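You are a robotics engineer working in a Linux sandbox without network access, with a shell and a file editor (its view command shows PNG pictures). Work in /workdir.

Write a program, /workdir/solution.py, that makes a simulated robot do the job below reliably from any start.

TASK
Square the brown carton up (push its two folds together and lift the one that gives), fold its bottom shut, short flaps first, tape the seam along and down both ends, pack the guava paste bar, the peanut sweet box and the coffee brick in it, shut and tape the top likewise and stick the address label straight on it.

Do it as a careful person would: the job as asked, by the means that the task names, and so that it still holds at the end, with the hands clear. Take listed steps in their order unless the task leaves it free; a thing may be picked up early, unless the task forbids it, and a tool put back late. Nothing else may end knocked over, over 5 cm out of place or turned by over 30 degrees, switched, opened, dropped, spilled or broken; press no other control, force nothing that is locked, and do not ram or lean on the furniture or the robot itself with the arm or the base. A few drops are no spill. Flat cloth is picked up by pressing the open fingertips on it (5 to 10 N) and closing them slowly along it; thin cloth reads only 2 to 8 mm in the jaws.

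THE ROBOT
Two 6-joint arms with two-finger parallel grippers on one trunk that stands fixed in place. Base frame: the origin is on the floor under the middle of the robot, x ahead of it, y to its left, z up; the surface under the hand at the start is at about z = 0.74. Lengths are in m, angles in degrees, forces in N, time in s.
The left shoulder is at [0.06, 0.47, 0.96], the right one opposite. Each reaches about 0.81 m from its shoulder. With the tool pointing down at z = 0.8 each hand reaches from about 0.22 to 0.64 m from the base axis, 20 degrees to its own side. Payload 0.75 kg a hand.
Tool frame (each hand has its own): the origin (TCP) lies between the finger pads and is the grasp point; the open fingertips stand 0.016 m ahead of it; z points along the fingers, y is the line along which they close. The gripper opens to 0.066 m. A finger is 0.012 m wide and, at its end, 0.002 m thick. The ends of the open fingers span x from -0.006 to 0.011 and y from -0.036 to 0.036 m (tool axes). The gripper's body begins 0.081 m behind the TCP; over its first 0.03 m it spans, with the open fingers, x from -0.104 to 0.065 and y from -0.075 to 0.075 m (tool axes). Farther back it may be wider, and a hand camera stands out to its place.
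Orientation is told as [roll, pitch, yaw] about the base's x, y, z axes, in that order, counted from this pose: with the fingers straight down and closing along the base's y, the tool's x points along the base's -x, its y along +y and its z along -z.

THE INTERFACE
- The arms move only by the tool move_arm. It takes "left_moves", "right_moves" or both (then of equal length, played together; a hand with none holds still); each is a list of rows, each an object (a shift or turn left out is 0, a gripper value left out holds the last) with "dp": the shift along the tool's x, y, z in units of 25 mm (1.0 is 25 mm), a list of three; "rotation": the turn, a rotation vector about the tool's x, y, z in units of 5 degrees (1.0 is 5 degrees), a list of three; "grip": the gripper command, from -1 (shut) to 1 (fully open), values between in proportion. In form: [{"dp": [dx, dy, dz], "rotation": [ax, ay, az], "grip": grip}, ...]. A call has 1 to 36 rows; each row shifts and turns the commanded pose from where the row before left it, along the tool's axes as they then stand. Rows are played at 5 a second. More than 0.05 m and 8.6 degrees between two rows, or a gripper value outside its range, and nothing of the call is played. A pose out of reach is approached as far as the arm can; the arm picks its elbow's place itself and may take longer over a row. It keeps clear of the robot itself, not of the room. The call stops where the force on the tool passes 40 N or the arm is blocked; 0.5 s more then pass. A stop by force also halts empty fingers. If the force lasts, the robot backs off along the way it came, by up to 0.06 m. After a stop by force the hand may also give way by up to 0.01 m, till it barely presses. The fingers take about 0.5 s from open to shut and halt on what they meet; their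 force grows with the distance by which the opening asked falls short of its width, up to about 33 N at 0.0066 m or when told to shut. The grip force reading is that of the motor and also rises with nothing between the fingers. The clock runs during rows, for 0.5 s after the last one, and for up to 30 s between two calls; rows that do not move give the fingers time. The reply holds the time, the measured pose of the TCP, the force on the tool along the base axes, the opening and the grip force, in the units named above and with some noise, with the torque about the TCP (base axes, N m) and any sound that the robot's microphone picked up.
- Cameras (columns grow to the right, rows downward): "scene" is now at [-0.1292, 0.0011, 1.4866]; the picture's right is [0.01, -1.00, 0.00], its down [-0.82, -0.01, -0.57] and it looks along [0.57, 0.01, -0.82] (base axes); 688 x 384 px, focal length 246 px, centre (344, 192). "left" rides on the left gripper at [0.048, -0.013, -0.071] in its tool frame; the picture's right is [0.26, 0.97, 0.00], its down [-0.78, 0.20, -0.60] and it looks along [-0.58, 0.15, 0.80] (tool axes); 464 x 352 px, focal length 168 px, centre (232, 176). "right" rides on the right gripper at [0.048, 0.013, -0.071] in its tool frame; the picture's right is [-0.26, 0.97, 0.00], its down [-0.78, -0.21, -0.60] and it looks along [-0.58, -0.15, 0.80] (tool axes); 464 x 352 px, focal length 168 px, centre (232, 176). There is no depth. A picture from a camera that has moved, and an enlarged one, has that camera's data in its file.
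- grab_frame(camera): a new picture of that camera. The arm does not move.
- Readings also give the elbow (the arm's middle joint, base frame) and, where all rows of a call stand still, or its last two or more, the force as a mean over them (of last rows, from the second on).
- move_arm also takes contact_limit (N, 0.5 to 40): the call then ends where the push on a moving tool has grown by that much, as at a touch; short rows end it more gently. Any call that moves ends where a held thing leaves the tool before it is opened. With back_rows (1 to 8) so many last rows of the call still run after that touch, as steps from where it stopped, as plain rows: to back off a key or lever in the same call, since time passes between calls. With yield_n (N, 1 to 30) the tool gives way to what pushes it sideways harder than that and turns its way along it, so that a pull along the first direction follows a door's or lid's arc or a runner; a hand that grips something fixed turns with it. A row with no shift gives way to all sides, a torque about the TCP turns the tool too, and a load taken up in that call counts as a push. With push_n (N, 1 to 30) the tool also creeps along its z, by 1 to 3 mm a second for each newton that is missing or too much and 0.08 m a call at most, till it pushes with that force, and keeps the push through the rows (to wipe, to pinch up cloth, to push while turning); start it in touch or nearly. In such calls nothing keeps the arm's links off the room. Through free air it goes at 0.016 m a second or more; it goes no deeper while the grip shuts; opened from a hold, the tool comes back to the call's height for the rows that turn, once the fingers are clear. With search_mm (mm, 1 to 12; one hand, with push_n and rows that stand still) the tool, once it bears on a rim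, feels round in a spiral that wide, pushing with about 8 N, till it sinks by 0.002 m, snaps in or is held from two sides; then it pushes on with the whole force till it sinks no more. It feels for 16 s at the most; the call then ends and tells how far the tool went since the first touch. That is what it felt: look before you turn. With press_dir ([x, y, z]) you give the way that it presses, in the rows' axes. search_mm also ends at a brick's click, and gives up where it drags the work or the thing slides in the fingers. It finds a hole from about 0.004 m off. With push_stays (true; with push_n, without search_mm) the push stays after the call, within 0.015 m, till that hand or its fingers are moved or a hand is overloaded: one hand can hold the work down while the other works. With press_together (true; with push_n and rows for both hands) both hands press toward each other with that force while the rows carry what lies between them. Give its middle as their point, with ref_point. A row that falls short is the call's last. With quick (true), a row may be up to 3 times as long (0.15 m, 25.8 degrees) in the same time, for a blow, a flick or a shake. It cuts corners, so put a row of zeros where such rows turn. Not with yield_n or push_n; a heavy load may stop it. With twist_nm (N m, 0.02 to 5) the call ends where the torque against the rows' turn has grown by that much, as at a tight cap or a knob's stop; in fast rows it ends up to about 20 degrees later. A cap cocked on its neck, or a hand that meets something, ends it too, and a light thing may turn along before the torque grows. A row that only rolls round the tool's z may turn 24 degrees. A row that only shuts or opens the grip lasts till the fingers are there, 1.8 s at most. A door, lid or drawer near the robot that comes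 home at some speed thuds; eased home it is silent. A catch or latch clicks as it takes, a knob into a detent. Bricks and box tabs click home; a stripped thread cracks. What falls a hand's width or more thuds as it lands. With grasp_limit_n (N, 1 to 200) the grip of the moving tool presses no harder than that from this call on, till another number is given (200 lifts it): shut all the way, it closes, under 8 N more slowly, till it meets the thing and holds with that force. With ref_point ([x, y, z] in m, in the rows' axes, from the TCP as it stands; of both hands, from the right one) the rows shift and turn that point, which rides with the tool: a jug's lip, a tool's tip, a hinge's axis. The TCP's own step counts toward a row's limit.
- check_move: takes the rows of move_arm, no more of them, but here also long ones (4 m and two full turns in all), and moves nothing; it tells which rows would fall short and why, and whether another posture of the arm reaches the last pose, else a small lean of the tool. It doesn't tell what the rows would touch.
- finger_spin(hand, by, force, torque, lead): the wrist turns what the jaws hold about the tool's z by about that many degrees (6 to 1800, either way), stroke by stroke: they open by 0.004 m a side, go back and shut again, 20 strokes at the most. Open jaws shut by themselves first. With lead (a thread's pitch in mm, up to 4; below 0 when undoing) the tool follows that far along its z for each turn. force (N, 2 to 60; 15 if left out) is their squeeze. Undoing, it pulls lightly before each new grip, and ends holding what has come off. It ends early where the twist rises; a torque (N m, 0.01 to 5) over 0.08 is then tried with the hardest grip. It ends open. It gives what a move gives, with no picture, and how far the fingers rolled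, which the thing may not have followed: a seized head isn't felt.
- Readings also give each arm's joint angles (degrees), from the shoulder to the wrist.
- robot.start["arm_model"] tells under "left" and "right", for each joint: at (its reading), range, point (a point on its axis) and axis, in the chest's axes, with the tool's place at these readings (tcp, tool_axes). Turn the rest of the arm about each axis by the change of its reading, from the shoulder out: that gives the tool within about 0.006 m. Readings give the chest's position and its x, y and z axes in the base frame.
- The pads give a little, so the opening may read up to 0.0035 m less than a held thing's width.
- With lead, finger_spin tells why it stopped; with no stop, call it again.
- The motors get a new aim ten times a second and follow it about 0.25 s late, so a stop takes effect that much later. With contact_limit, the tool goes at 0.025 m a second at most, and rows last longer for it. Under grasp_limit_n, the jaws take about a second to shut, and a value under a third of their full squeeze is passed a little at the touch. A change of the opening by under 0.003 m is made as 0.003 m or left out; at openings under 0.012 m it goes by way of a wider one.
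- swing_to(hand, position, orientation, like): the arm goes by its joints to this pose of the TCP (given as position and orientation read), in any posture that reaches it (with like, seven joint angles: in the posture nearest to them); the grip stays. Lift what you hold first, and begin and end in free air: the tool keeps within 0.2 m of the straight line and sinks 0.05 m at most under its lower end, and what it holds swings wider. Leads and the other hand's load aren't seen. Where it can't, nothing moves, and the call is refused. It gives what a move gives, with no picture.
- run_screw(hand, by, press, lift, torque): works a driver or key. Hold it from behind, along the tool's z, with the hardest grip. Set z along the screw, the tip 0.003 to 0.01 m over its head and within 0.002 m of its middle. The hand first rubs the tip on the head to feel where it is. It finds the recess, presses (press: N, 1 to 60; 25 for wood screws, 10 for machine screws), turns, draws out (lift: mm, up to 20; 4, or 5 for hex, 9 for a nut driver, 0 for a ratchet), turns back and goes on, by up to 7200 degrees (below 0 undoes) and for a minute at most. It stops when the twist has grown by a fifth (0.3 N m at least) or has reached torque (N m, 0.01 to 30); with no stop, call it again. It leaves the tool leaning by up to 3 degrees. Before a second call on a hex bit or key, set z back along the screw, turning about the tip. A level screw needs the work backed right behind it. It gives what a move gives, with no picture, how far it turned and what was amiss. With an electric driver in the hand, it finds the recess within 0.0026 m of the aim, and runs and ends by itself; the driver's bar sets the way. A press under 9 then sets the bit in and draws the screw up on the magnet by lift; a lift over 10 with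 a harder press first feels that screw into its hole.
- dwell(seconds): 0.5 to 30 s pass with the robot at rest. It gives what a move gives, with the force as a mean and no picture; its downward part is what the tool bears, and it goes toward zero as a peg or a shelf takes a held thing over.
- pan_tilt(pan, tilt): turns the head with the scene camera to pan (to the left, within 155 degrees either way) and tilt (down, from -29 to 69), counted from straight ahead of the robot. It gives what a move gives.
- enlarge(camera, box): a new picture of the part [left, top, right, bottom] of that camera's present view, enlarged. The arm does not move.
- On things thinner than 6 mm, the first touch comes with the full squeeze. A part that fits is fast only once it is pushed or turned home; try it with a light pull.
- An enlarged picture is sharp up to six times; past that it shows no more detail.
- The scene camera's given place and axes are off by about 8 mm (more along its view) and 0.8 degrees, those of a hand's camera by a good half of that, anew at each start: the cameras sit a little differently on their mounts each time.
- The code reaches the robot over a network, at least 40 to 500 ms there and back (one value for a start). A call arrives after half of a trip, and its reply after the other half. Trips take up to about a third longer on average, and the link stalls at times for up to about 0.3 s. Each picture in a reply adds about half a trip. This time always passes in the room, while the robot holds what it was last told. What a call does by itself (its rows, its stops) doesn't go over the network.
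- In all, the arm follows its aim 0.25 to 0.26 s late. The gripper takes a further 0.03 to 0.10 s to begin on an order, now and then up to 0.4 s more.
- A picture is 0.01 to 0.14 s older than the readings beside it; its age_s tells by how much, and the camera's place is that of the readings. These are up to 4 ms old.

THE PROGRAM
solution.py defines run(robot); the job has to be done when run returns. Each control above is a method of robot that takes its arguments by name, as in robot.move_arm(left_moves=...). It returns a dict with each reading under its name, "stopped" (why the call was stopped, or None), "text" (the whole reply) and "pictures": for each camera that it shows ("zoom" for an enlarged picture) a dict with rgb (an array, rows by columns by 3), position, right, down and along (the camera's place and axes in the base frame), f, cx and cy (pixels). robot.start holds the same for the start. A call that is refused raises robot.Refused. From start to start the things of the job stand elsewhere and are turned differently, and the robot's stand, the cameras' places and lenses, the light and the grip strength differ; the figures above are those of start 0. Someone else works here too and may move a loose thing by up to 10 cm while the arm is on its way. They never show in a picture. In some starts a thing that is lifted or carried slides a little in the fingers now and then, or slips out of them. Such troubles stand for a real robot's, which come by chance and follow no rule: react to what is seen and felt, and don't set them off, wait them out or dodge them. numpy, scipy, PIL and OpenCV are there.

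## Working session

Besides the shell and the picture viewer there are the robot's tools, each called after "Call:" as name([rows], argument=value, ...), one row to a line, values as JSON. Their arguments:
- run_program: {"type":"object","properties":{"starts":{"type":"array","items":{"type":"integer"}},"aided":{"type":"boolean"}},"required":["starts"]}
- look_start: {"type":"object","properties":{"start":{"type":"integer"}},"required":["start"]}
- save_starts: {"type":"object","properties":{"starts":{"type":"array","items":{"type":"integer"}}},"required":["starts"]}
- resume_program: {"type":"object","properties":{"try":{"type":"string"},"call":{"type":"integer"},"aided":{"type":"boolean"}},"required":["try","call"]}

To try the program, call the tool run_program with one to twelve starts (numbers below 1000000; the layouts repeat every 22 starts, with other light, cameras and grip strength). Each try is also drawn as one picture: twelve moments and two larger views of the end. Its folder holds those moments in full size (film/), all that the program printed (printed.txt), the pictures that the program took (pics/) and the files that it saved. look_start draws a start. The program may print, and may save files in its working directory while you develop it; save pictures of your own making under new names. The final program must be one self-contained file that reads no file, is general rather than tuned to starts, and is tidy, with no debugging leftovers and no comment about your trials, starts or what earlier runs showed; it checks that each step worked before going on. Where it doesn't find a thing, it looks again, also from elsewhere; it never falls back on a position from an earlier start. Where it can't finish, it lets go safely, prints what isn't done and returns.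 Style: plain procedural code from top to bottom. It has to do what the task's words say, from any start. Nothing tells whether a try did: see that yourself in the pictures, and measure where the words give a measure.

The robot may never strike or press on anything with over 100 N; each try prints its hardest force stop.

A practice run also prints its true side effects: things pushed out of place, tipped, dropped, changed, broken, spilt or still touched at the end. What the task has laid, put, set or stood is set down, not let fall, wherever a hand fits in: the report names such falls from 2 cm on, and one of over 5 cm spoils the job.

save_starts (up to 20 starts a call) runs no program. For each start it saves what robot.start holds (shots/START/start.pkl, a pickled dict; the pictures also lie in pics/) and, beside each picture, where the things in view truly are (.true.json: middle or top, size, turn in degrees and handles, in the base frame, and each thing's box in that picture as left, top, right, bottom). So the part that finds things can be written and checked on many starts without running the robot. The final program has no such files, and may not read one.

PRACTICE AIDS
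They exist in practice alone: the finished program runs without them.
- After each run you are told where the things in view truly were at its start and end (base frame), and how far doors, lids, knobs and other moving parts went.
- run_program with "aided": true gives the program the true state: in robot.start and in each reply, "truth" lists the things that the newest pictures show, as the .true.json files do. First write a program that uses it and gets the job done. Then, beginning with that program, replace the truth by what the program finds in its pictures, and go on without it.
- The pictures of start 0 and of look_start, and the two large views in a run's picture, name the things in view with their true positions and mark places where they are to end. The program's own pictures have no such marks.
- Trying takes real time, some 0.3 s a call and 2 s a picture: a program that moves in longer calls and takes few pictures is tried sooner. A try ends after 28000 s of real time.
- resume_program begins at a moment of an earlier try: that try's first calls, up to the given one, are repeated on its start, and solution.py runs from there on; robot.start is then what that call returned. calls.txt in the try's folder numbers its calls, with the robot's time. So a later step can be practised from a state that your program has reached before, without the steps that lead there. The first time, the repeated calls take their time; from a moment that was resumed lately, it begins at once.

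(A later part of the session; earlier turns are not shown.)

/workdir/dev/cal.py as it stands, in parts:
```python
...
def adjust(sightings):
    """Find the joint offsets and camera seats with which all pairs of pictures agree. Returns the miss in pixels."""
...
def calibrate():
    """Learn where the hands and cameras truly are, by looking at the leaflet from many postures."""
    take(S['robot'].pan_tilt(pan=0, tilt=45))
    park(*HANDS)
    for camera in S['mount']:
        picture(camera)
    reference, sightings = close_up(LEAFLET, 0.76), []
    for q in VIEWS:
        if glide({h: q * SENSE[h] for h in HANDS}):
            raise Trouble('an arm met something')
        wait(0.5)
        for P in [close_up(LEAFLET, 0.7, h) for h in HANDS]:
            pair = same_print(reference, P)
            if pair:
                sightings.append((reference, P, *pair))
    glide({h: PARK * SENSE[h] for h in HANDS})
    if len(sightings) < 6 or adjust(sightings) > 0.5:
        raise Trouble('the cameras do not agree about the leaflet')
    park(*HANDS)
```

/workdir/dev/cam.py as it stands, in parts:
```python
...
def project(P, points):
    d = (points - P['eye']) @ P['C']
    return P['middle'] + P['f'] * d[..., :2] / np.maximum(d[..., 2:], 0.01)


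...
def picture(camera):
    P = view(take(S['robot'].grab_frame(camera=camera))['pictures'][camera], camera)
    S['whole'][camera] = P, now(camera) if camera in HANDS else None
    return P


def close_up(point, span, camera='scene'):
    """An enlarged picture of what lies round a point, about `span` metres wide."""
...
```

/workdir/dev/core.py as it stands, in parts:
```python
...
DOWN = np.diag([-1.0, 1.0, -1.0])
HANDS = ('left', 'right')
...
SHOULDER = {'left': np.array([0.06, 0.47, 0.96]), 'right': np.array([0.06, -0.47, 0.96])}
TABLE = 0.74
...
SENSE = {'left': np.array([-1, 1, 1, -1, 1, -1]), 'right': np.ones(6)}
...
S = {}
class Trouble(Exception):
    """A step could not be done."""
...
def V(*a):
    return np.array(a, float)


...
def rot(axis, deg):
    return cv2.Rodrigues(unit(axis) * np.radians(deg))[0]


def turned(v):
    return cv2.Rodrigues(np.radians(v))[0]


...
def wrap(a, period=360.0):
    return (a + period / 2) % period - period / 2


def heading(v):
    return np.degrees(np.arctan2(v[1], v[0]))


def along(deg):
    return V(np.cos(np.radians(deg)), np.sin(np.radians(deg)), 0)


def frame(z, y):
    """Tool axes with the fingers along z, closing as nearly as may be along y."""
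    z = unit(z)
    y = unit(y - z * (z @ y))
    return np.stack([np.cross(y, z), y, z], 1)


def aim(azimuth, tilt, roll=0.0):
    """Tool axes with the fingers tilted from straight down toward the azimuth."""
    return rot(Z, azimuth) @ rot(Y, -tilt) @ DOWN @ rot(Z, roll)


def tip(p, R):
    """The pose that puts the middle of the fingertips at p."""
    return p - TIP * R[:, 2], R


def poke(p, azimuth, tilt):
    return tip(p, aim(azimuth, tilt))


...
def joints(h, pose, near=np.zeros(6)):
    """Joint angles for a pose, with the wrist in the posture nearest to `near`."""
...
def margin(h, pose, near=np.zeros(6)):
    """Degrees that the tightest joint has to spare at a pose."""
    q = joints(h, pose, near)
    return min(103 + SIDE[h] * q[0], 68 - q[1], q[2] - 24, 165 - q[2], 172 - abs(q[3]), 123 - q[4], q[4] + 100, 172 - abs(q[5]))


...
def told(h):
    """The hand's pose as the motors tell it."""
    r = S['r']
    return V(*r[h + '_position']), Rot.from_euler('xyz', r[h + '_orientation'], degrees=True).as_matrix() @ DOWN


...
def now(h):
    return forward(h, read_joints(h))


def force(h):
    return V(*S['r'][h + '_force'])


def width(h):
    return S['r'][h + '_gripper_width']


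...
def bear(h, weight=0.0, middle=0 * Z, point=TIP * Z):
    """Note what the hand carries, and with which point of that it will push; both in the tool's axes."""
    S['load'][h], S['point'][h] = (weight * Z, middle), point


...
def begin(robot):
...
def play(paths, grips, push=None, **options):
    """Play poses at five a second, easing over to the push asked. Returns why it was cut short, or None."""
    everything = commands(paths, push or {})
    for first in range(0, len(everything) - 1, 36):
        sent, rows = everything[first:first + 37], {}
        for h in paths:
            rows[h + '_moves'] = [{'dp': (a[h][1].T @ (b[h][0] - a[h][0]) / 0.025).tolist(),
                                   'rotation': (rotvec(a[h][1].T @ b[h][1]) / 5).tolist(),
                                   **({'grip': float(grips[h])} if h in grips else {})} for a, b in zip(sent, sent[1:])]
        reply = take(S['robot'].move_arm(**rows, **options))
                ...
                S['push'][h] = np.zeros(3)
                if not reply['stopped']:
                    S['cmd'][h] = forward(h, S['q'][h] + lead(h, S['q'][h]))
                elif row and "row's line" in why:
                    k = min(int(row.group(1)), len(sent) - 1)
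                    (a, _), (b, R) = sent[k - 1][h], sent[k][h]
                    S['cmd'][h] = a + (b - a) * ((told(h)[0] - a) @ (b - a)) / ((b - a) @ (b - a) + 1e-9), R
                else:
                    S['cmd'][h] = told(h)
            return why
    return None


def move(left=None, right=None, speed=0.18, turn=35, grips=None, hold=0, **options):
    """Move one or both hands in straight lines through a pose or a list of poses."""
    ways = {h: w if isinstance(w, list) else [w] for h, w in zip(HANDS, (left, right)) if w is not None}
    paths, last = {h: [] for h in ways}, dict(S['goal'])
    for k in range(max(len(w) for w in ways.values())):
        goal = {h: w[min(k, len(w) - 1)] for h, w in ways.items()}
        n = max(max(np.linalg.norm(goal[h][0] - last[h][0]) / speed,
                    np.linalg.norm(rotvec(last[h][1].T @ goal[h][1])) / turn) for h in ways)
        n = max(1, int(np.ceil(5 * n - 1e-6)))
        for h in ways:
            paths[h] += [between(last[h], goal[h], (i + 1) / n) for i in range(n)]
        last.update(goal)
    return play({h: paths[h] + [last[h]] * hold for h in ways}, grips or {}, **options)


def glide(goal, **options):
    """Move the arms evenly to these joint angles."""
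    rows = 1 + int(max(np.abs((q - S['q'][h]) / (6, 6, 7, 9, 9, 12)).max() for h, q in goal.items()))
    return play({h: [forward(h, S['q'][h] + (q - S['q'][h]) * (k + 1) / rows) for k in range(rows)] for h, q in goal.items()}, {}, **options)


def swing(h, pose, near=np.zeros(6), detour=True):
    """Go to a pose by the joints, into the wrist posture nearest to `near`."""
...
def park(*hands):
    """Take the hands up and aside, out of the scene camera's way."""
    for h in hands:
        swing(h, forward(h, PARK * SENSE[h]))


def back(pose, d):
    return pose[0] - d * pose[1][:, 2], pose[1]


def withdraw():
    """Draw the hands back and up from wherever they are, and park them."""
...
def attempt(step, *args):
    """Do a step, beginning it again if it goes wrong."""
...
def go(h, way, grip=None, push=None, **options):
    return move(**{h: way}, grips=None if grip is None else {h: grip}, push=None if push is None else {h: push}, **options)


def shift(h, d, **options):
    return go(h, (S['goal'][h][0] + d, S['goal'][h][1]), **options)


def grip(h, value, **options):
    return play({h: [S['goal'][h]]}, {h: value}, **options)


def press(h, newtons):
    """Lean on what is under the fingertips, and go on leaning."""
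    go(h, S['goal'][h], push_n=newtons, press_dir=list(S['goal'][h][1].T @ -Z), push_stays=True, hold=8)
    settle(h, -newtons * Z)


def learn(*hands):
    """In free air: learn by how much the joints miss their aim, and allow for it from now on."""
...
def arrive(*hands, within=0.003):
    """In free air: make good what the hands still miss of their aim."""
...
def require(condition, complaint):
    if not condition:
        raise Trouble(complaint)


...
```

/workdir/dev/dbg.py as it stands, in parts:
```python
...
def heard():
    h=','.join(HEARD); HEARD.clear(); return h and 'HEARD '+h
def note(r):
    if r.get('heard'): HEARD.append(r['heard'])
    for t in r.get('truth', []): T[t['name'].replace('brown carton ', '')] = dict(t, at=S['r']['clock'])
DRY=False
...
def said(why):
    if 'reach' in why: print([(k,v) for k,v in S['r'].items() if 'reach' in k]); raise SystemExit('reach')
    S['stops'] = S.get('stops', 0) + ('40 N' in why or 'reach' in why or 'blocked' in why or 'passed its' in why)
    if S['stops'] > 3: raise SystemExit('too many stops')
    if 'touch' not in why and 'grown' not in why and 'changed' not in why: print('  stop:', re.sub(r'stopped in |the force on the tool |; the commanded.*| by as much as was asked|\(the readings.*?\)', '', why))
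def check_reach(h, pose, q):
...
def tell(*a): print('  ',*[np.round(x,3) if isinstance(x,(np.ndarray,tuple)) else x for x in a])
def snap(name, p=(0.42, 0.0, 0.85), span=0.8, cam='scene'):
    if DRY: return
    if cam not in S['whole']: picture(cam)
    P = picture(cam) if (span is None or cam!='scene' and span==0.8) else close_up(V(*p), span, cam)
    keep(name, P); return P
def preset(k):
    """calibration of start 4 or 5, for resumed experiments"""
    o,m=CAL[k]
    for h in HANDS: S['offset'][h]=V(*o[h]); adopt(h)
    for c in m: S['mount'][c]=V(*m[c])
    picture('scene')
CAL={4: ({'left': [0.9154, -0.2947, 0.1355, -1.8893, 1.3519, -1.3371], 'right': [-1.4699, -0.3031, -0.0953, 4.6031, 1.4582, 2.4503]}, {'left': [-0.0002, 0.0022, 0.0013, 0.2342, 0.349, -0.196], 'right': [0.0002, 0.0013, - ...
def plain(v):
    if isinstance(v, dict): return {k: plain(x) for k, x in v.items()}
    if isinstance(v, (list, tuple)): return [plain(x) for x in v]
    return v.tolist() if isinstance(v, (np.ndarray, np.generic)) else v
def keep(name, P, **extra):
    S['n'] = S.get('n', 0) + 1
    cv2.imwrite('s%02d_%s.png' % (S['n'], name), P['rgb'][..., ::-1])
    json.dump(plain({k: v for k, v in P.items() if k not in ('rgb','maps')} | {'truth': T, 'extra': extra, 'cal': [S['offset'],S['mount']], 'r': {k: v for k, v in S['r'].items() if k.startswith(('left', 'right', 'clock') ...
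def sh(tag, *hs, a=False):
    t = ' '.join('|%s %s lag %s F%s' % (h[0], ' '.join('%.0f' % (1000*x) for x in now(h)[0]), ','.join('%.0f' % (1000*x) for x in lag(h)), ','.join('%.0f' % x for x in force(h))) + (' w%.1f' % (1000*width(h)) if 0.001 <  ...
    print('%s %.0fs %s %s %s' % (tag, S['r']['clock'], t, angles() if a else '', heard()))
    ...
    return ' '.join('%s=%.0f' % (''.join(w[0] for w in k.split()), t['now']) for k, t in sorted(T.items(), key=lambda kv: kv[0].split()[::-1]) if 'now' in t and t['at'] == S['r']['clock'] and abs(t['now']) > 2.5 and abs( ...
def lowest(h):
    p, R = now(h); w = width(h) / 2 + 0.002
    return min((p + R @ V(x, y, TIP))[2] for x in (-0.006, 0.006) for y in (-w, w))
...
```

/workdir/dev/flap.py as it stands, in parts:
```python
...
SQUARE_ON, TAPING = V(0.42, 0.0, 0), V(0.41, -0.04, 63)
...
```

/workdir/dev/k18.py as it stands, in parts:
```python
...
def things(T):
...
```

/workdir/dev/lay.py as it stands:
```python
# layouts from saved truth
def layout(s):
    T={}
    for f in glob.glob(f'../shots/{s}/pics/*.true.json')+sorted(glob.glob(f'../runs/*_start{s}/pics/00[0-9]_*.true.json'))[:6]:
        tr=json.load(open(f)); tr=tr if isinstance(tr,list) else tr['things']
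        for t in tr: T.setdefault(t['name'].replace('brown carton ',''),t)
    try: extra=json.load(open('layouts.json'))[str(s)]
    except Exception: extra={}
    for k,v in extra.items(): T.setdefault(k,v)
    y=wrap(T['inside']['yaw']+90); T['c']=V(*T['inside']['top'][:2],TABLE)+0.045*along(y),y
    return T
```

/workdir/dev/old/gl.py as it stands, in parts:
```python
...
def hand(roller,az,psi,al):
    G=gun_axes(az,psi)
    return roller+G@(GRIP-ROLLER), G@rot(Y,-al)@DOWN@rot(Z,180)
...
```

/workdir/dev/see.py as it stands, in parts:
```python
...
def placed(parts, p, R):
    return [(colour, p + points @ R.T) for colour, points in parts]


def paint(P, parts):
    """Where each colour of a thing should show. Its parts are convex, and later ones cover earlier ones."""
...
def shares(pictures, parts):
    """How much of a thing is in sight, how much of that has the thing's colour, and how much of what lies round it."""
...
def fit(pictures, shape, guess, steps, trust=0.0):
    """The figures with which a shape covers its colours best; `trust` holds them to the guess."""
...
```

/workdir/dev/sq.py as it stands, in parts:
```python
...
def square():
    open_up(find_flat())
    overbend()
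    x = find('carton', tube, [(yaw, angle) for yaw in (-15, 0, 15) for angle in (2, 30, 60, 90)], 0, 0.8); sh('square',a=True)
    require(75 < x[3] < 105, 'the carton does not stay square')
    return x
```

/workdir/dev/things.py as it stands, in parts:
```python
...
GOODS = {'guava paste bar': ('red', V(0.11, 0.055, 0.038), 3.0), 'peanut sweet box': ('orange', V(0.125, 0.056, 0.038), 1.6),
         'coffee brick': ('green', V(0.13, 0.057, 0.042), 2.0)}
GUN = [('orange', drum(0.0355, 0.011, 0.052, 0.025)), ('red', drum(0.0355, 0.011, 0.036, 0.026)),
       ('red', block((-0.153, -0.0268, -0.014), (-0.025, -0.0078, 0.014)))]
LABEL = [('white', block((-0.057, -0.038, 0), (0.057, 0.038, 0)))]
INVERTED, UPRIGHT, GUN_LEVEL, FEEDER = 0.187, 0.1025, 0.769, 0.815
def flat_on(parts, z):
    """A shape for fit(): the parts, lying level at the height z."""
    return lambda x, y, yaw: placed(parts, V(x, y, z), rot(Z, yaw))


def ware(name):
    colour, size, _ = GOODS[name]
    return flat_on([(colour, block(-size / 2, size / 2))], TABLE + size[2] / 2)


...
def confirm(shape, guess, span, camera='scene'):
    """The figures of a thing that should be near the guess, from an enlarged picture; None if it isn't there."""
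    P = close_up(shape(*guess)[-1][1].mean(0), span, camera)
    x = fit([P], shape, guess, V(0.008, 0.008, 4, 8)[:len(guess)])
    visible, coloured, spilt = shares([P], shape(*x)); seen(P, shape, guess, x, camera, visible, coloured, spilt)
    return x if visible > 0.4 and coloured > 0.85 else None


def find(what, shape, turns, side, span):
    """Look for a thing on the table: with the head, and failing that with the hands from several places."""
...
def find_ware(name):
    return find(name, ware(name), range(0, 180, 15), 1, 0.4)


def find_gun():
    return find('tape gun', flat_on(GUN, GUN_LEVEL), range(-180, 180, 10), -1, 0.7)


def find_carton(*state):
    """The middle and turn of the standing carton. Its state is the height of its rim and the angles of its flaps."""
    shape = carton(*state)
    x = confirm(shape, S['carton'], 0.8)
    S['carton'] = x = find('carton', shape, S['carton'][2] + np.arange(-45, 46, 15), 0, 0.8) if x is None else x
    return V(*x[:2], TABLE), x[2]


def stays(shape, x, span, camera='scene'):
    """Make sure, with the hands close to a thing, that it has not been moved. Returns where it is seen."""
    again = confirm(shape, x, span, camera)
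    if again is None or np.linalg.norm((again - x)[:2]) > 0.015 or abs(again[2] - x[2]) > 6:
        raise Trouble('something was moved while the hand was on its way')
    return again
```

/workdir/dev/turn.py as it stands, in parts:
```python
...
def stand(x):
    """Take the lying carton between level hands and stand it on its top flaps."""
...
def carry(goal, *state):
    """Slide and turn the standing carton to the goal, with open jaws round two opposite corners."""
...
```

View /tmp/m.png

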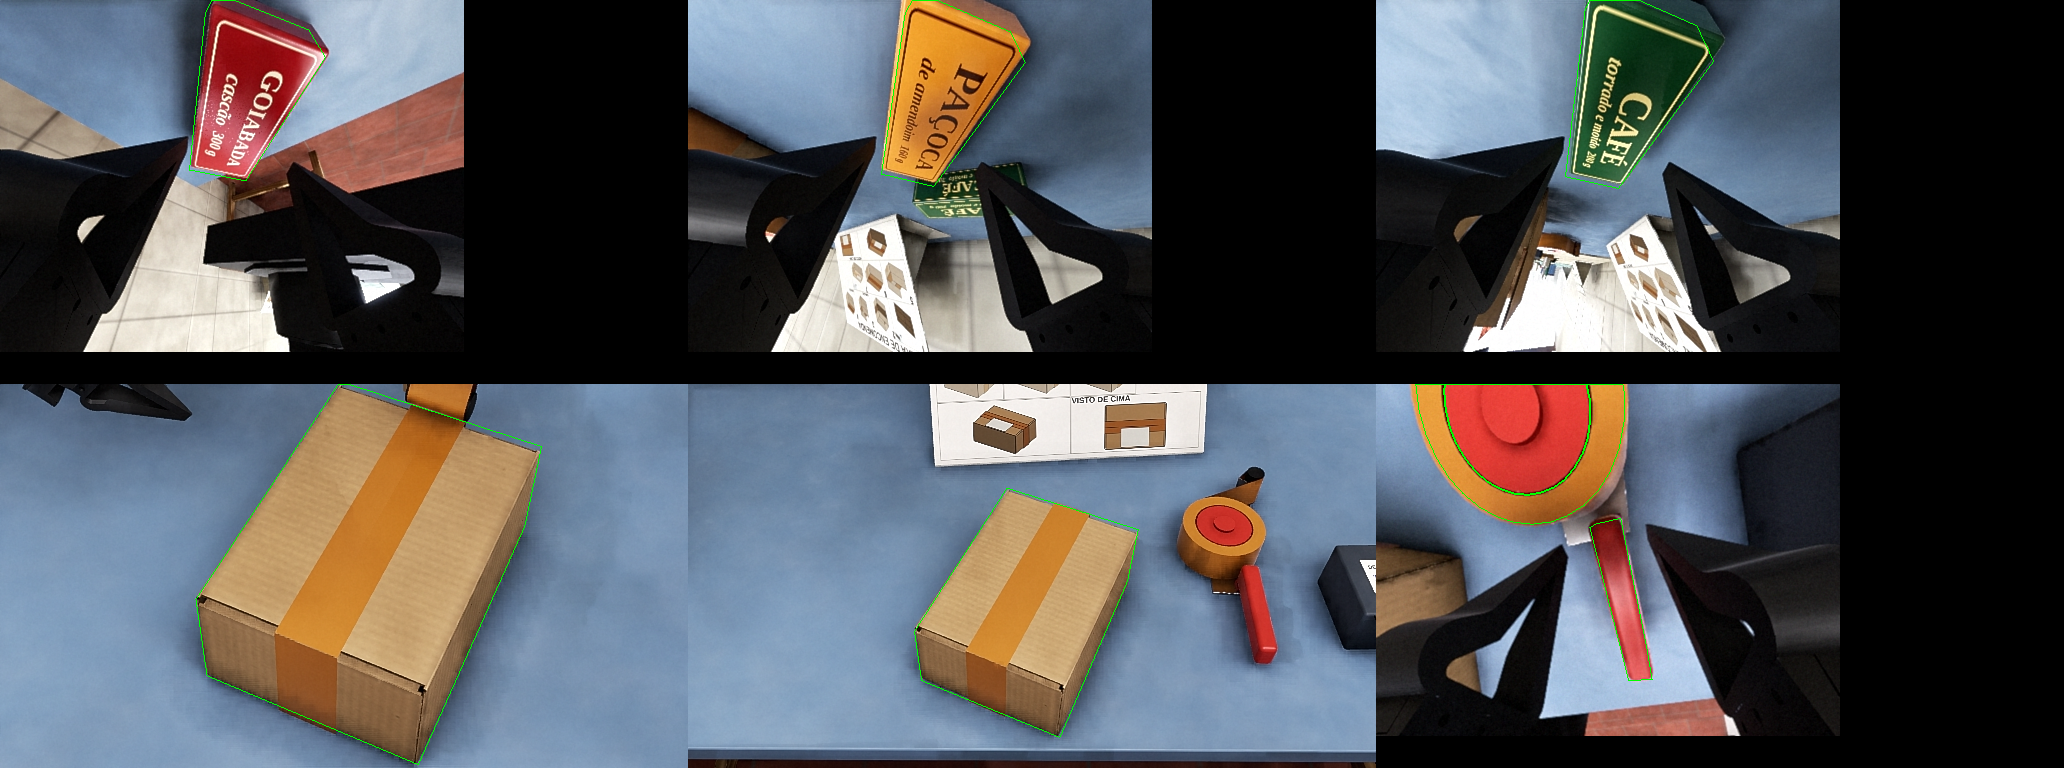

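```bash
cd /workdir/dev && cp pack.py tape.py label.py old/ && mv flip.py old/ && cat > pack.py <<'E'


# ---------------------------------------------------------------- packing

def ware_pose(p, azimuth, lean=0.0):
    """The left hand round a ware whose underside has its middle at p."""
    turn = rot(along(azimuth), lean)
    return p + turn @ (0.035 * Z - 0.002 * along(azimuth)), turn @ aim(azimuth, 20)


def grasp_for(x):
    """From which end a ware is better taken, and how many degrees the arm then has to spare."""
    def spare(azimuth, z):
        pose = ware_pose(V(*x[:2], TABLE + z), azimuth)
        q = joints('left', pose)
        return min(margin('left', pose), q[2] - 35, abs(q[4]) - 8)
    return max((min(spare(a, 0), spare(a, 0.1)), a) for a in (x[2], x[2] + 180))


def draw_near(name, x):
    """Press on a ware that lies too far off, and drag it toward the shoulder."""
    def fingers(d, z):
        return poke(top - d * along(out) + z * Z, out, np.interp(way - d, (0, 0.2), (12, 40)))
    top = V(*x[:2], TABLE + GOODS[name][1][2])
    out, way = heading(top - SHOULDER['left']), max(np.linalg.norm((top - SHOULDER['left'])[:2]) - 0.52, 0.03)
    down = {'push_n': 5, 'press_dir': list(fingers(0, 0)[1].T @ -Z)}
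    swing('left', fingers(0.03, 0.08))
    go('left', fingers(0, 0.025), grip=0)
    stays(ware(name), x, 0.4, 'left')
    learn('left')
    go('left', fingers(0, 0.004), speed=0.03, hold=5, **down); sh('on','left')
    go('left', fingers(way, 0.004), speed=0.05, **down); sh('drawn','left')
    go('left', fingers(way, 0.1))
    learn('left')
    park('left')


def holds_ware():
    return 0.045 < width('left') < 0.062


def pick(name):
    def over(z):
        return ware_pose(V(*x[:2], TABLE + z), azimuth + wrap(x[2] - azimuth, 180))
    x = find_ware(name)
    if grasp_for(x)[0] < 5:
        draw_near(name, x)
        x = find_ware(name)
    azimuth = grasp_for(x)[1]; tell('grasp', grasp_for(x))
    swing('left', over(0.13))
    go('left', over(0.065), grip=1)
    go('left', over(0.048), speed=0.05, hold=1)
    learn('left')
    x = stays(ware(name), x, 0.6, 'left')
    go('left', over(0.036), speed=0.03, hold=1)
    arrive('left', within=0.002); sh('over','left')
    go('left', over(0), speed=0.05)
    grip('left', -1, grasp_limit_n=14); sh('shut','left')
    if not holds_ware():
        grip('left', 1)
        raise Trouble('the %s is not between the fingers' % name)
    bear('left', GOODS[name][2])
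    go('left', over(0.08), speed=0.1)
    shift('left', 0.3 * (V(0.4, 0.35, TABLE) - V(*x[:2], TABLE)) + 0.14 * Z)


def place(name, side):
    """Lay the held ware across the carton's floor: at its left end (1), its right end (-1) or in the middle (0)."""
    def at(n, e, z, lean):
        return ware_pose(m + n * along(yaw) + e * along(yaw + 90) + (0.0075 + z) * Z, yaw, lean)
    m, yaw = find_carton(UPRIGHT, 0, 0, 0)
    swing('left', at(0, 0.2, 0.23, -10))
    go('left', at(0, 0.03, 0.215, -10))
    m, yaw = find_carton(UPRIGHT, 0, 0, 0)
    require(holds_ware(), 'the %s has slipped out' % name)
    go('left', at(0, 0.03, 0.195, -10), speed=0.05)
    learn('left'); snap('entry',span=None,cam='left')
    go('left', [at(0, 0.02, 0.165, -8), at(0.02, 0.015, 0.125, -5), at(0.02, 0.01, 0.08, 0), at(0.006, 0.02 * side, 0.055, 10 * side)], speed=0.08)
    go('left', [at(0.006, 0.06 * side, 0.03, 22 * side), at(0.01, 0.089 * side, 0.012 * abs(side), 25 * side)], speed=0.05, hold=1); sh('down','left')
    bear('left')
    grip('left', 1)
    go('left', [at(0.012, 0.075 * side, 0.04, 22 * side), at(0.016, 0.02 * side, 0.07, 10 * side), at(0.02, 0.01, 0.12, -5), at(0.02, 0.03, 0.19, -10)], speed=0.1); snap('out',span=None,cam='left')
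    go('left', at(0, 0.2, 0.23, -10))


def pack(name, side):
    if not holds_ware():
        pick(name)
    place(name, side)
    park('left')
E
cat > tape.py <<'E'


# ---------------------------------------------------------------- taping

ROLLER, HANDLE = V(0.1415, -0.0505, 0), V(-0.047, -0.017, -0.006)


def gun_hold(slant):
    """The tool's axes in the gun's, with the fingers at that slant to the handle."""
    return rot(Y, -slant) @ DOWN @ rot(Z, 180)


def gun_pose(roller, yaw, lean):
    """The hand's pose that stands the gun on its roller there, with the handle leaning ahead along the seam."""
    x = rot(along(yaw), -lean) @ -Z
    R = np.stack([x, np.cross(-along(yaw), x), -along(yaw)], 1) @ S['gun'][1].T
    return roller - R @ S['gun'][0], R


def held_gun(*x):
    """The gun's origin and axes in the tool's, when it sits that far from its usual place."""
    G = turned(V(*x[3:])) @ gun_hold(47).T
    return V(*x[:3]) - G @ HANDLE, G


def note_gun(x):
    origin, G = held_gun(*x)
    S['gun'] = origin + G @ ROLLER, G
    bear('right', 4.5, origin + G @ V(0.02, 0, 0), S['gun'][0])


def holds_gun():
    return 0.012 < width('right') < 0.03


def see_gun():
    """See how the gun sits in the hand."""
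    def shape(*x):
        origin, G = held_gun(*x)
        return placed(GUN, p + R @ origin, R @ G)
    p, R = now('right')
    pictures = [picture('right'), close_up(shape(*np.zeros(6))[0][1].mean(0), 0.5)]
    x = fit(pictures, shape, np.zeros(6), V(0.005, 0.002, 0.005, 2, 4, 2), trust=100); tell('gun', x * ([1000] * 3 + [1] * 3), shares(pictures, shape(*x)))
    require(holds_gun() and shares(pictures, shape(*x))[1] > 0.75, 'the tape gun is not in the hand')
    note_gun(x)


def take_gun():
    def over(z):
        G = rot(Z, x[2])
        return V(*x[:2], GUN_LEVEL + z) + G @ HANDLE, G @ gun_hold(20)
    x = find_gun()
    swing('right', over(0.14), V(0, 0, 0, 0, 0, -130))
    go('right', over(0.045), grip=0.5, hold=1)
    learn('right')
    S['gun place'] = x = stays(flat_on(GUN, GUN_LEVEL), x, 0.6, 'right')
    go('right', over(0), speed=0.06)
    grip('right', -1, grasp_limit_n=200); sh('shut','right')
    if not holds_gun():
        grip('right', 0.6)
        raise Trouble('the tape gun is not between the fingers')
    note_gun(np.zeros(6))
    go('right', over(0.17), speed=0.08)


def lay_gun():
    def lying(z):
        x = S['gun place']
        R = rot(Z, x[2]) @ S['gun'][1].T
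        return V(*x[:2], GUN_LEVEL + z) + rot(Z, x[2]) @ ROLLER - R @ S['gun'][0], R
    go('right', lying(0.2), speed=0.15, push=0 * Z)
    see_gun()
    go('right', [lying(0.2), lying(0.06)], speed=0.15)
    learn('right')
    see_gun()
    go('right', lying(0.02), speed=0.05)
    go('right', lying(-0.004), speed=0.02, push=-2 * Z); sh('laid','right')
    bear('right')
    grip('right', 0.6)
    go('right', back(S['goal']['right'], 0.03), push=0 * Z, speed=0.05)
    shift('right', 0.12 * Z)


def hold_seam(m, yaw, rim):
    """Press both long flaps shut with the left hand's fingers astride the seam."""
    def fingers(z):
        return poke(m + 0.07 * along(yaw + 90) + (rim + z) * Z, yaw - 90, 48)
    swing('left', fingers(0.14), V(0, 0, 0, -90, 0, 90))
    go('left', fingers(0.075), grip=1)
    arrive('left')
    go('left', fingers(0.018), speed=0.05, push=-12 * Z)
    go('left', fingers(0.008), speed=0.02, grip=0.3, push=-16 * Z)
    press('left', 20); sh('held','left',a=True)


def run_tape(rim):
    """Roll a strip up the far wall, along the seam and down the near wall, and cut it there."""
    def at(e, z, lean):
        return gun_pose(m + e * t + (rim + 0.002 + z) * Z, yaw, lean)
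    def roll(way, push, speed=0.025, **options):
        go('right', [at(*w) for w in way], speed=speed, push=push, **options); rolled(way[-1], m, yaw, rim)
    def anchor(z):
        return poke(m + 0.058 * along(yaw) - 0.02 * t + (rim + z) * Z, -100, 50)
    m, yaw = find_carton(rim, 84, 52, 52)
    t, end = along(yaw + 90), 0.1355
    go('right', at(-0.18, 0.02, 10), speed=0.12, turn=25)
    learn('right')
    see_gun()
    m, yaw = find_carton(rim, 84, 52, 52)
    hold_seam(m, yaw, rim)
    m, yaw = find_carton(rim, 90, 90, 90)
    t = along(yaw + 90)
    go('right', at(-0.155, -0.06, 3), speed=0.05)
    arrive('right')
    roll([(-end + 0.01, -0.053, 3)], 5 * t + 2 * Z, hold=2)
    roll([(-end + 0.012, -0.008, 3)], 6 * t + 2 * Z)
    roll([(-end + 0.002, 0.01, 5), (-end + 0.008, 0.022, 7), (-0.115, 0.02, 10)], 0 * t)
    roll([(-0.115, 0.008, 10)], 1 * t - 8 * Z, hold=2)
    roll([(-0.06, 0.008, 15), (-0.02, 0.008, 15)], 2 * t - 8 * Z, 0.04)
    p, R = S['goal']['left']
    go('left', [(p + 0.05 * Z, R), (p + V(0, 0.16, 0.08), R)], push=0 * Z)
    swing('left', back(anchor(0.05), 0.08))
    roll([(0.07, 0.008, 15)], 2 * t - 8 * Z, 0.04)
    go('left', anchor(0.03), grip=0.4)
    learn('left')
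    go('left', anchor(0.004), speed=0.04, push=-10 * Z)
    press('left', 20)
    roll([(0.104, 0.008, 15)], 2 * t - 7 * Z, 0.03)
    roll([(0.108, 0.024, 15)], 1 * t, 0.03)
    roll([(0.135, 0.024, 40), (0.148, 0.012, 52), (0.148, -0.012, 52)], 1 * t, 0.04)
    roll([(end - 0.006, -0.012, 52)], -4 * t, hold=2)
    for z in (-0.03, -0.046):
        roll([(end - 0.008, z, 52)], -5 * t - 1 * Z)
    for lean in (44, 38, 32):
        roll([(end - 0.008, -0.046, lean)], -5 * t, turn=12)
    roll([(end + 0.012, -0.045, 45), (end + 0.015, 0.0, 52), (0.13, 0.035, 55)], 0 * t, 0.05)
    roll([(0.0, 0.035, 55), (-0.12, 0.035, 30)], 0 * t, 0.1)
    go('left', back(S['goal']['left'], 0.12), push=0 * Z)
    park('left')


def tape_shows(P, points, across):
    """At how many of these points the picture shows the tape's stronger colour, against the bare card on both sides."""
    strength = cv2.cvtColor(cv2.GaussianBlur(P['rgb'].astype('f') / 255, (0, 0), 1), cv2.COLOR_RGB2HSV)[..., 1]
    def sample(d):
        return cv2.remap(strength, project(P, points + d * across)[None].astype('f'), None, cv2.INTER_LINEAR)[0]
    return np.mean(np.minimum(sample(-0.003), sample(0.003)) - np.minimum(sample(-0.06), sample(0.06)) > 0.13)


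def taped(rim):
    """Whether tape shows all along the seam and down both end walls."""
    m, yaw = find_carton(rim, 90, 90, 90)
    n, t, top = along(yaw), along(yaw + 90), m + (rim + 0.002) * Z
    wall = top - np.outer(np.linspace(0.01, 0.028, 4), Z)
    P = close_up(top, 0.5); keep('taped',P)
    swing('right', poke(top - 0.2 * t - 0.08 * n + 0.07 * Z, yaw - 10, 20))
    Q = picture('right'); keep('farwall',Q)
    park('right')
    shown = [tape_shows(P, top + np.outer(np.linspace(-0.11, 0.11, 12), t), n), tape_shows(P, wall + 0.1235 * t, n), tape_shows(Q, wall - 0.1235 * t, n)]; tell('tape', shown)
    return min(shown) > 0.7


def tape(rim):
    if not holds_gun():
        carry(TAPING, rim, 84, 52, 52)
        withdraw()
        take_gun()
    run_tape(rim)
    lay_gun()
    park('right')
    require(taped(rim), 'the tape is not all along the seam and down both ends')
E
cat > label.py <<'E'


# ---------------------------------------------------------------- the label

PEELING, LAYING = V(0, 0, 0, -90, 0, 90), V(0, 0, 0, 50, 0, 90)


def label_pose(c, yaw, skew, e, z, slant):
    """The right hand's fingertips, e from the near end of a label at c and z over it, when the label slants down from them."""
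    point = c + (e - 0.057) * along(yaw) - 0.012 * along(yaw + 90) + z * Z
    return tip(point, rot(Z, yaw) @ rot(Y, slant) @ rot(Z, skew) @ frame(X, Z))


def label_place():
    """The middle and turn that the label is to have: on the carton's right flap, along the seam."""
    m, yaw = find_carton(UPRIGHT, 90, 90, 90)
    return m - 0.04 * along(yaw) + (UPRIGHT + 0.002) * Z, yaw - 90


def peel_label():
    """Pinch the label's free end and peel it off its feeder. Returns the angle between fingers and label."""
    def spare(skew):
        poses = [label_pose(c, x[2], skew, *w) for w in ((-0.03, 0.04, 18), (0.013, 0.006, 18), (0.033, 0.1, 40), (0.033, 0.17, 25))]
        return min(min(margin('right', pose, PEELING), abs(joints('right', pose, PEELING)[4]) - 10) for pose in poses) - 0.2 * abs(skew - 50)
    def at(*w):
        return label_pose(c, x[2], skew, *w)
    x = find('label', flat_on(LABEL, FEEDER), range(-60, 61, 15), -1, 0.5)
    c = V(*x[:2], FEEDER)
    skew = max(range(25, 71, 5), key=spare); tell('skew', skew, spare(skew))
    swing('right', back(at(0, 0.03, 18), 0.06), PEELING)
    go('right', back(at(0.013, 0.006, 18), 0.05), grip=0.1, speed=0.05)
    arrive('right')
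    stays(flat_on(LABEL, FEEDER), x, 0.5)
    go('right', at(0.013, 0.006, 18), speed=0.04, hold=1)
    grip('right', -1, grasp_limit_n=200); sh('shut','right'); snap('pinch',c,0.35)
    go('right', [at(*w) for w in ((0.015, 0.02, 22), (0.022, 0.04, 30), (0.033, 0.065, 40), (0.033, 0.1, 40))], speed=0.04)
    go('right', at(0.033, 0.17, 25), speed=0.08); snap('peeled',c+0.1*Z,0.4)
    require(confirm(flat_on(LABEL, FEEDER), x, 0.5) is None, 'the label is still on its feeder')
    return skew


def lay_label():
    """Set the label's far end on the carton, lower the rest after it, and let go."""
    def at(*w):
        return label_pose(c, yaw, skew, *w)
    carry(TAPING, UPRIGHT, 90, 90, 90)
    withdraw()
    skew = peel_label()
    c, yaw = label_place()
    glide({'right': joints('right', at(0.03, 0.13, 25), LAYING)})
    c, yaw = label_place()
    go('right', at(0.03, 0.09, 25), speed=0.05)
    arrive('right'); snap('over',c+0.05*Z,0.4)
    for a, slant in ((48, 30), (42, 30), (36, 28), (28, 26), (20, 24), (12, 22), (6, 22)):
        go('right', at(0.114 - 0.1 * np.cos(np.radians(a)), 0.1 * np.sin(np.radians(a)), slant), speed=0.03, hold=1)
    grip('right', -0.4)
    go('right', back(S['goal']['right'], 0.06), speed=0.02)
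    shift('right', 0.13 * Z)
    park('right')


def press_label():
    """Dab the label down from end to end."""
    def fingers(e, z):
        return poke(V(*x[:2], level + z) + e * along(x[2]), x[2], 0)
    c, yaw = label_place()
    level = c[2]
    x = confirm(flat_on(LABEL, level), V(*c[:2], yaw), 0.5)
    require(x is not None, 'the label is not on the carton'); tell('label', (x - V(*c[:2], yaw)) * (1000, 1000, 1))
    swing('right', fingers(0.048, 0.1))
    go('right', fingers(0.048, 0.02), grip=0.3)
    arrive('right')
    for e in np.linspace(0.048, -0.048, 8):
        go('right', fingers(e, 0.014), speed=0.05)
        go('right', fingers(e, 0), speed=0.04, push=-7 * Z, hold=2); e>0.04 and sh('dab','right')
        go('right', fingers(e, 0.016), push=0 * Z)
    withdraw()
    c, yaw = label_place()
    x = confirm(flat_on(LABEL, level), V(*c[:2], yaw), 0.5); snap('label',c,0.4)
    require(x is not None and abs(x[2] - yaw) < 10, 'the label does not lie straight')
E
cat > job.py <<'E'


# ---------------------------------------------------------------- the job

def erect():
    stand(square())


def shutting(end, rim):
    return [('folding the %s short flaps' % end, fold_short, rim), ('starting the %s long flaps' % end, start_long, rim),
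            ('folding the %s long flaps' % end, fold_long, rim), ('taping the %s' % end, tape, rim)]


STEPS = [('calibrating', calibrate), ('squaring the carton up', erect), *shutting('bottom', INVERTED), ('turning the carton over', flip),
         *[('packing the ' + name, pack, name, side) for name, side in zip(GOODS, (-1, 1, 0))],
         *shutting('top', UPRIGHT), ('laying the label on', lay_label), ('pressing the label down', press_label)]
E
cat > all.py <<'E'
def main(robot):
    do_steps(0)
E
python3 - <<'E'
import re
s=open('core.py').read()
s=s.replace('''easing over to the push asked. Returns why it was cut short, or None."""''','''easing over to the push asked."""''')
s=s.replace('''                    S['cmd'][h] = told(h)
            return why
    return None
''','''                    S['cmd'][h] = told(h)
            raise Trouble('a move was cut short (%s)' % why.split(';')[0])
''')
s=s.replace("    return play({h: paths[h] + [last[h]] * hold","    play({h: paths[h] + [last[h]] * hold").replace("    return play({h: [forward","    play({h: [forward").replace("    return move(**{h: way}","    move(**{h: way}").replace("    return go(h, (S['goal']","    go(h, (S['goal']").replace("    return play({h: [S['goal'][h]]}","    play({h: [S['goal'][h]]}")
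open('core.py','w').write(s)
s=open('cal.py').read()
s=s.replace('''        if glide({h: q * SENSE[h] for h in HANDS}):
            raise Trouble('an arm met something')
''','''        glide({h: q * SENSE[h] for h in HANDS})
''').replace('''    if len(sightings) < 6 or adjust(sightings) > 0.5:
        raise Trouble('the cameras do not agree about the leaflet')
''','''    require(len(sightings) >= 6 and adjust(sightings) < 0.5, 'the cameras do not agree about the leaflet'); calibrated(sightings)
''')
open('cal.py','w').write(s)
s=open('things.py').read()
s=s.replace("coloured > 0.85","coloured > 0.77")
open('things.py','w').write(s)
s=open('dbg.py').read()
s=s[:s.index('def lowest')]
s=s.replace('''    if 'reach' in why: print([(k,v) for k,v in S['r'].items() if 'reach' in k]); raise SystemExit('reach')
    S['stops'] = S.get('stops', 0) + ('40 N' in why or 'reach' in why or 'blocked' in why or 'passed its' in why)
    if S['stops'] > 3: raise SystemExit('too many stops')
    if 'touch' not in why and 'grown' not in why and 'changed' not in why: print(''','''    if 'reach' in why: print([(k,v) for k,v in S['r'].items() if 'reach' in k])
    print(''')
s=s.replace("def note(r):\n","def note(r):\n    S['calls'] = S.get('calls', -1) + 1\n")
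s=s.replace("    S['n'] = S.get('n', 0) + 1\n","    if DRY: return\n    S['n'] = S.get('n', 0) + 1\n")
s+='''
import builtins, traceback
def print(*a):
    """details go to log.txt; only say() reaches the reply"""
    if DRY: return builtins.print(*a)
    with open('log.txt', 'a') as f: builtins.print(*a, file=f)
def say(*a):
    print(*a)
    if not DRY: builtins.print(*a)
def seen(P, shape, guess, x, camera, visible, coloured, spilt):
    parts = shape(*x); name = parts[-1][0] + str(len(parts)); im = P['rgb'].copy()
    print('   seen %s %s %s moved %s vis %.2f col %.2f spilt %.2f' % (name, camera, np.round(x * (1000, 1000, 1, 1)[:len(x)]).astype(int), np.round((x - guess) * (1000, 1000, 1, 1)[:len(x)]).astype(int), visible, coloured, spilt))
    if coloured < 0.9 or visible < 0.5:
        for m in paint(P, parts).values(): cv2.drawContours(im, cv2.findContours(m, cv2.RETR_LIST, cv2.CHAIN_APPROX_NONE)[0], -1, (0, 255, 0), 1)
        keep('poor_' + name, {**P, 'rgb': im})
def where(e):
    return ' '.join('%s:%d' % (f.name, f.lineno) for f in traceback.extract_tb(e.__traceback__) if f.name not in ('attempt', 'play', 'move', 'go', 'require', 'run', 'main', 'do_steps'))
def failed(step, trouble):
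    say('TROUBLE #%d %.0fs %s | %s' % (S['calls'], S['r']['clock'], str(trouble)[:150], where(trouble))); sh('at', *HANDS); snap('trouble')
    S['troubles'] = S.get('troubles', 0) + 1
    if S['troubles'] >= GIVE_UP and 'moved while' not in str(trouble): raise SystemExit('trouble')
GIVE_UP = 1
def calibrated(sightings):
    print('sightings', len(sightings), 'CAL', plain([{k: v.round(4) for k, v in S[n].items()} for n in ('offset', 'mount')]))
def rolled(w, m, yaw, rim):
    if DRY: return
    B = np.stack([along(yaw + 90), along(yaw), Z], 1); p, R = now('right'); f = lambda v: ','.join('%.0f' % x for x in v)
    print('   roll %.0f,%.0f,%.0f at %s F %s w%.1f %s' % (1000 * w[0], 1000 * w[1], w[2], f(1000 * (p + R @ S['gun'][0] - m - (rim + 0.002) * Z) @ B), f(force('right') @ B), 1000 * width('right'), heard()))
def do_steps(first, last=99):
    for k, (what, step, *args) in list(enumerate(STEPS))[first:last + 1]:
        print('STEP %d #%d %.0fs %s %s' % (k, S['calls'], S['r']['clock'], what, S.get('carton', ''))); S['step'] = k
        attempt(step, *args)
    say('ALL DONE %.0fs' % S['r']['clock'])
def recall(run):
    """calibration from an earlier run's log, for resumed experiments"""
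    CAL['x'] = eval(run); preset('x')
def run(robot):
    begin(robot)
    try: main(robot)
    except BaseException as e:
        say('ABORT step', S.get('step'), repr(e), '' if isinstance(e, SystemExit) else where(e))
'''
open('dbg.py','w').write(s)
E
cat > mk.sh <<'E'
#!/bin/bash
# mk.sh eN.py : all parts + dev hooks + experiment -> ../solution.py
cd /workdir/dev; cat core.py cam.py see.py cal.py things.py sq.py turn.py flap.py tape.py pack.py label.py job.py dbg.py "$@" > ../solution.py; python3 -m py_compile ../solution.py
E
./mk.sh all.py && wc ../solution.py; python3 -m pyflakes ../solution.py 2>&1 | head
```

```text
 1441  9030 66133 ../solution.py
python3.13: No module named pyflakes
```

```bash
cd /workdir/dev
cat > k25.py <<'E'
exec(open('off.py').read()); exec(open('lay.py').read())
T=layout(5)
for k,v in T.items():
    if 'flap' not in k and 'wall' not in k: print(k,v)
for s in range(22):
    T=layout(s); print(s,[k[:6] for k in ('red tape gun','address label','coffee brick','guava paste bar','peanut sweet box') if k not in T], [ (k,v.get('centre')) for k,v in T.items() if k!='c' and ('leaf' in k or 'feed' in k or 'disp' in k)])
E
python3 k25.py
```

```text
brown carton {'name': 'brown carton', 'centre': [0.386, 0.149, 0.742], 'size': [0.24, 0.101, 0.004], 'yaw': -90.0, 'tilt': 0, 'foot_top_z': [0.74, 0.743]}
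guava paste bar {'name': 'guava paste bar', 'centre': [0.328, 0.419, 0.759], 'size': [0.11, 0.055, 0.038], 'yaw': 126.0, 'tilt': 0, 'foot_top_z': [0.74, 0.778], 'box': [204, 248, 245, 281]}
inside {'name': 'brown carton inside', 'top': [0.342, 0.149, 0.828], 'size': [0.228, 0.158], 'yaw': -90.0}
peanut sweet box {'name': 'peanut sweet box', 'centre': [0.555, 0.333, 0.759], 'size': [0.125, 0.056, 0.038], 'yaw': -58.0, 'tilt': 0, 'foot_top_z': [0.74, 0.778], 'box': [249, 203, 285, 228]}
coffee brick {'name': 'coffee brick', 'centre': [0.679, 0.294, 0.761], 'size': [0.13, 0.057, 0.042], 'yaw': -110.0, 'tilt': 0, 'foot_top_z': [0.74, 0.782], 'box': [266, 184, 300, 206]}
address label {'name': 'address label', 'centre': [0.41, -0.486, 0.815], 'size': [0.076, 0.114, 0.0], 'yaw': -89.0, 'tilt': 0, 'foot_top_z': [0.814, 0.816], 'box': [474, 229, 511, 257]}
red tape gun {'centre': [0.495, -0.309, 0.769], 'yaw': -5}
leaflet {'centre': [0.828, -0.103, 0.873], 'yaw': -85}
label feeder {'name': 'label feeder', 'centre': [0.436, -0.485, 0.777], 'size': [0.12, 0.118, 0.075], 'yaw': -89.0, 'tilt': 0, 'foot_top_z': [0.74, 0.815], 'at': 4.5}
c (array([0.39, 0.15, 0.74]), 0.0)
0 [] [('leaflet', [0.8247967462004057, 0.02553095042271203, 0.873])]
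1 ['red ta'] [('leaflet', [0.8655886854023607, -0.039784889698425856, 0.873])]
2 [] [('leaflet', [0.74, -0.115, 0.873]), ('label feeder', [0.447, -0.449, 0.777])]
3 [] [('label feeder', [0.513, -0.464, 0.777]), ('leaflet', [0.772, 0.034, 0.873])]
4 [] [('label feeder', [0.551, -0.43, 0.777]), ('leaflet', [0.819, 0.01, 0.873])]
5 [] [('leaflet', [0.828, -0.103, 0.873]), ('label feeder', [0.436, -0.485, 0.777])]
6 [] [('leaflet', [1.0101776499417001, -0.8248567825607859, 0.873])]
7 [] [('leaflet', [0.742, 0.103, 0.873])]
8 [] [('leaflet', [0.9150855627762426, 0.003024629580640023, 0.873])]
9 [] [('leaflet', [0.8144502499437413, 0.08865068386463018, 0.873])]
10 [] [('label feeder', [0.627, -0.432, 0.777]), ('leaflet', [0.712, -0.026, 0.873])]
11 [] [('leaflet', [0.723, 0.114, 0.873])]
12 ['red ta'] [('leaflet', [0.72, 0.053, 0.873])]
13 [] [('leaflet', [0.9407518540282839, -0.8693984369885956, 0.873])]
14 [] [('leaflet', [1.1256339372257667, -0.6018278750485198, 0.873])]
15 [] [('leaflet', [1.0974631039699483, -0.6105340654040686, 0.873])]
16 [] [('leaflet', [1.142509766812938, -0.36368016838083206, 0.873])]
17 [] [('leaflet', [0.8783760899643369, -0.16267522037570006, 0.873])]
18 [] [('leaflet', [1.1955637514709692, -0.639199674095238, 0.873])]
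19 [] [('leaflet', [0.8102440913951707, -0.0036291755089846722, 0.873])]
20 [] [('leaflet', [0.815750564347568, 0.0053300131048432675, 0.873])]
21 ['red ta'] [('leaflet', [0.8654858966309394, -0.0530400361524484, 0.873])]
```

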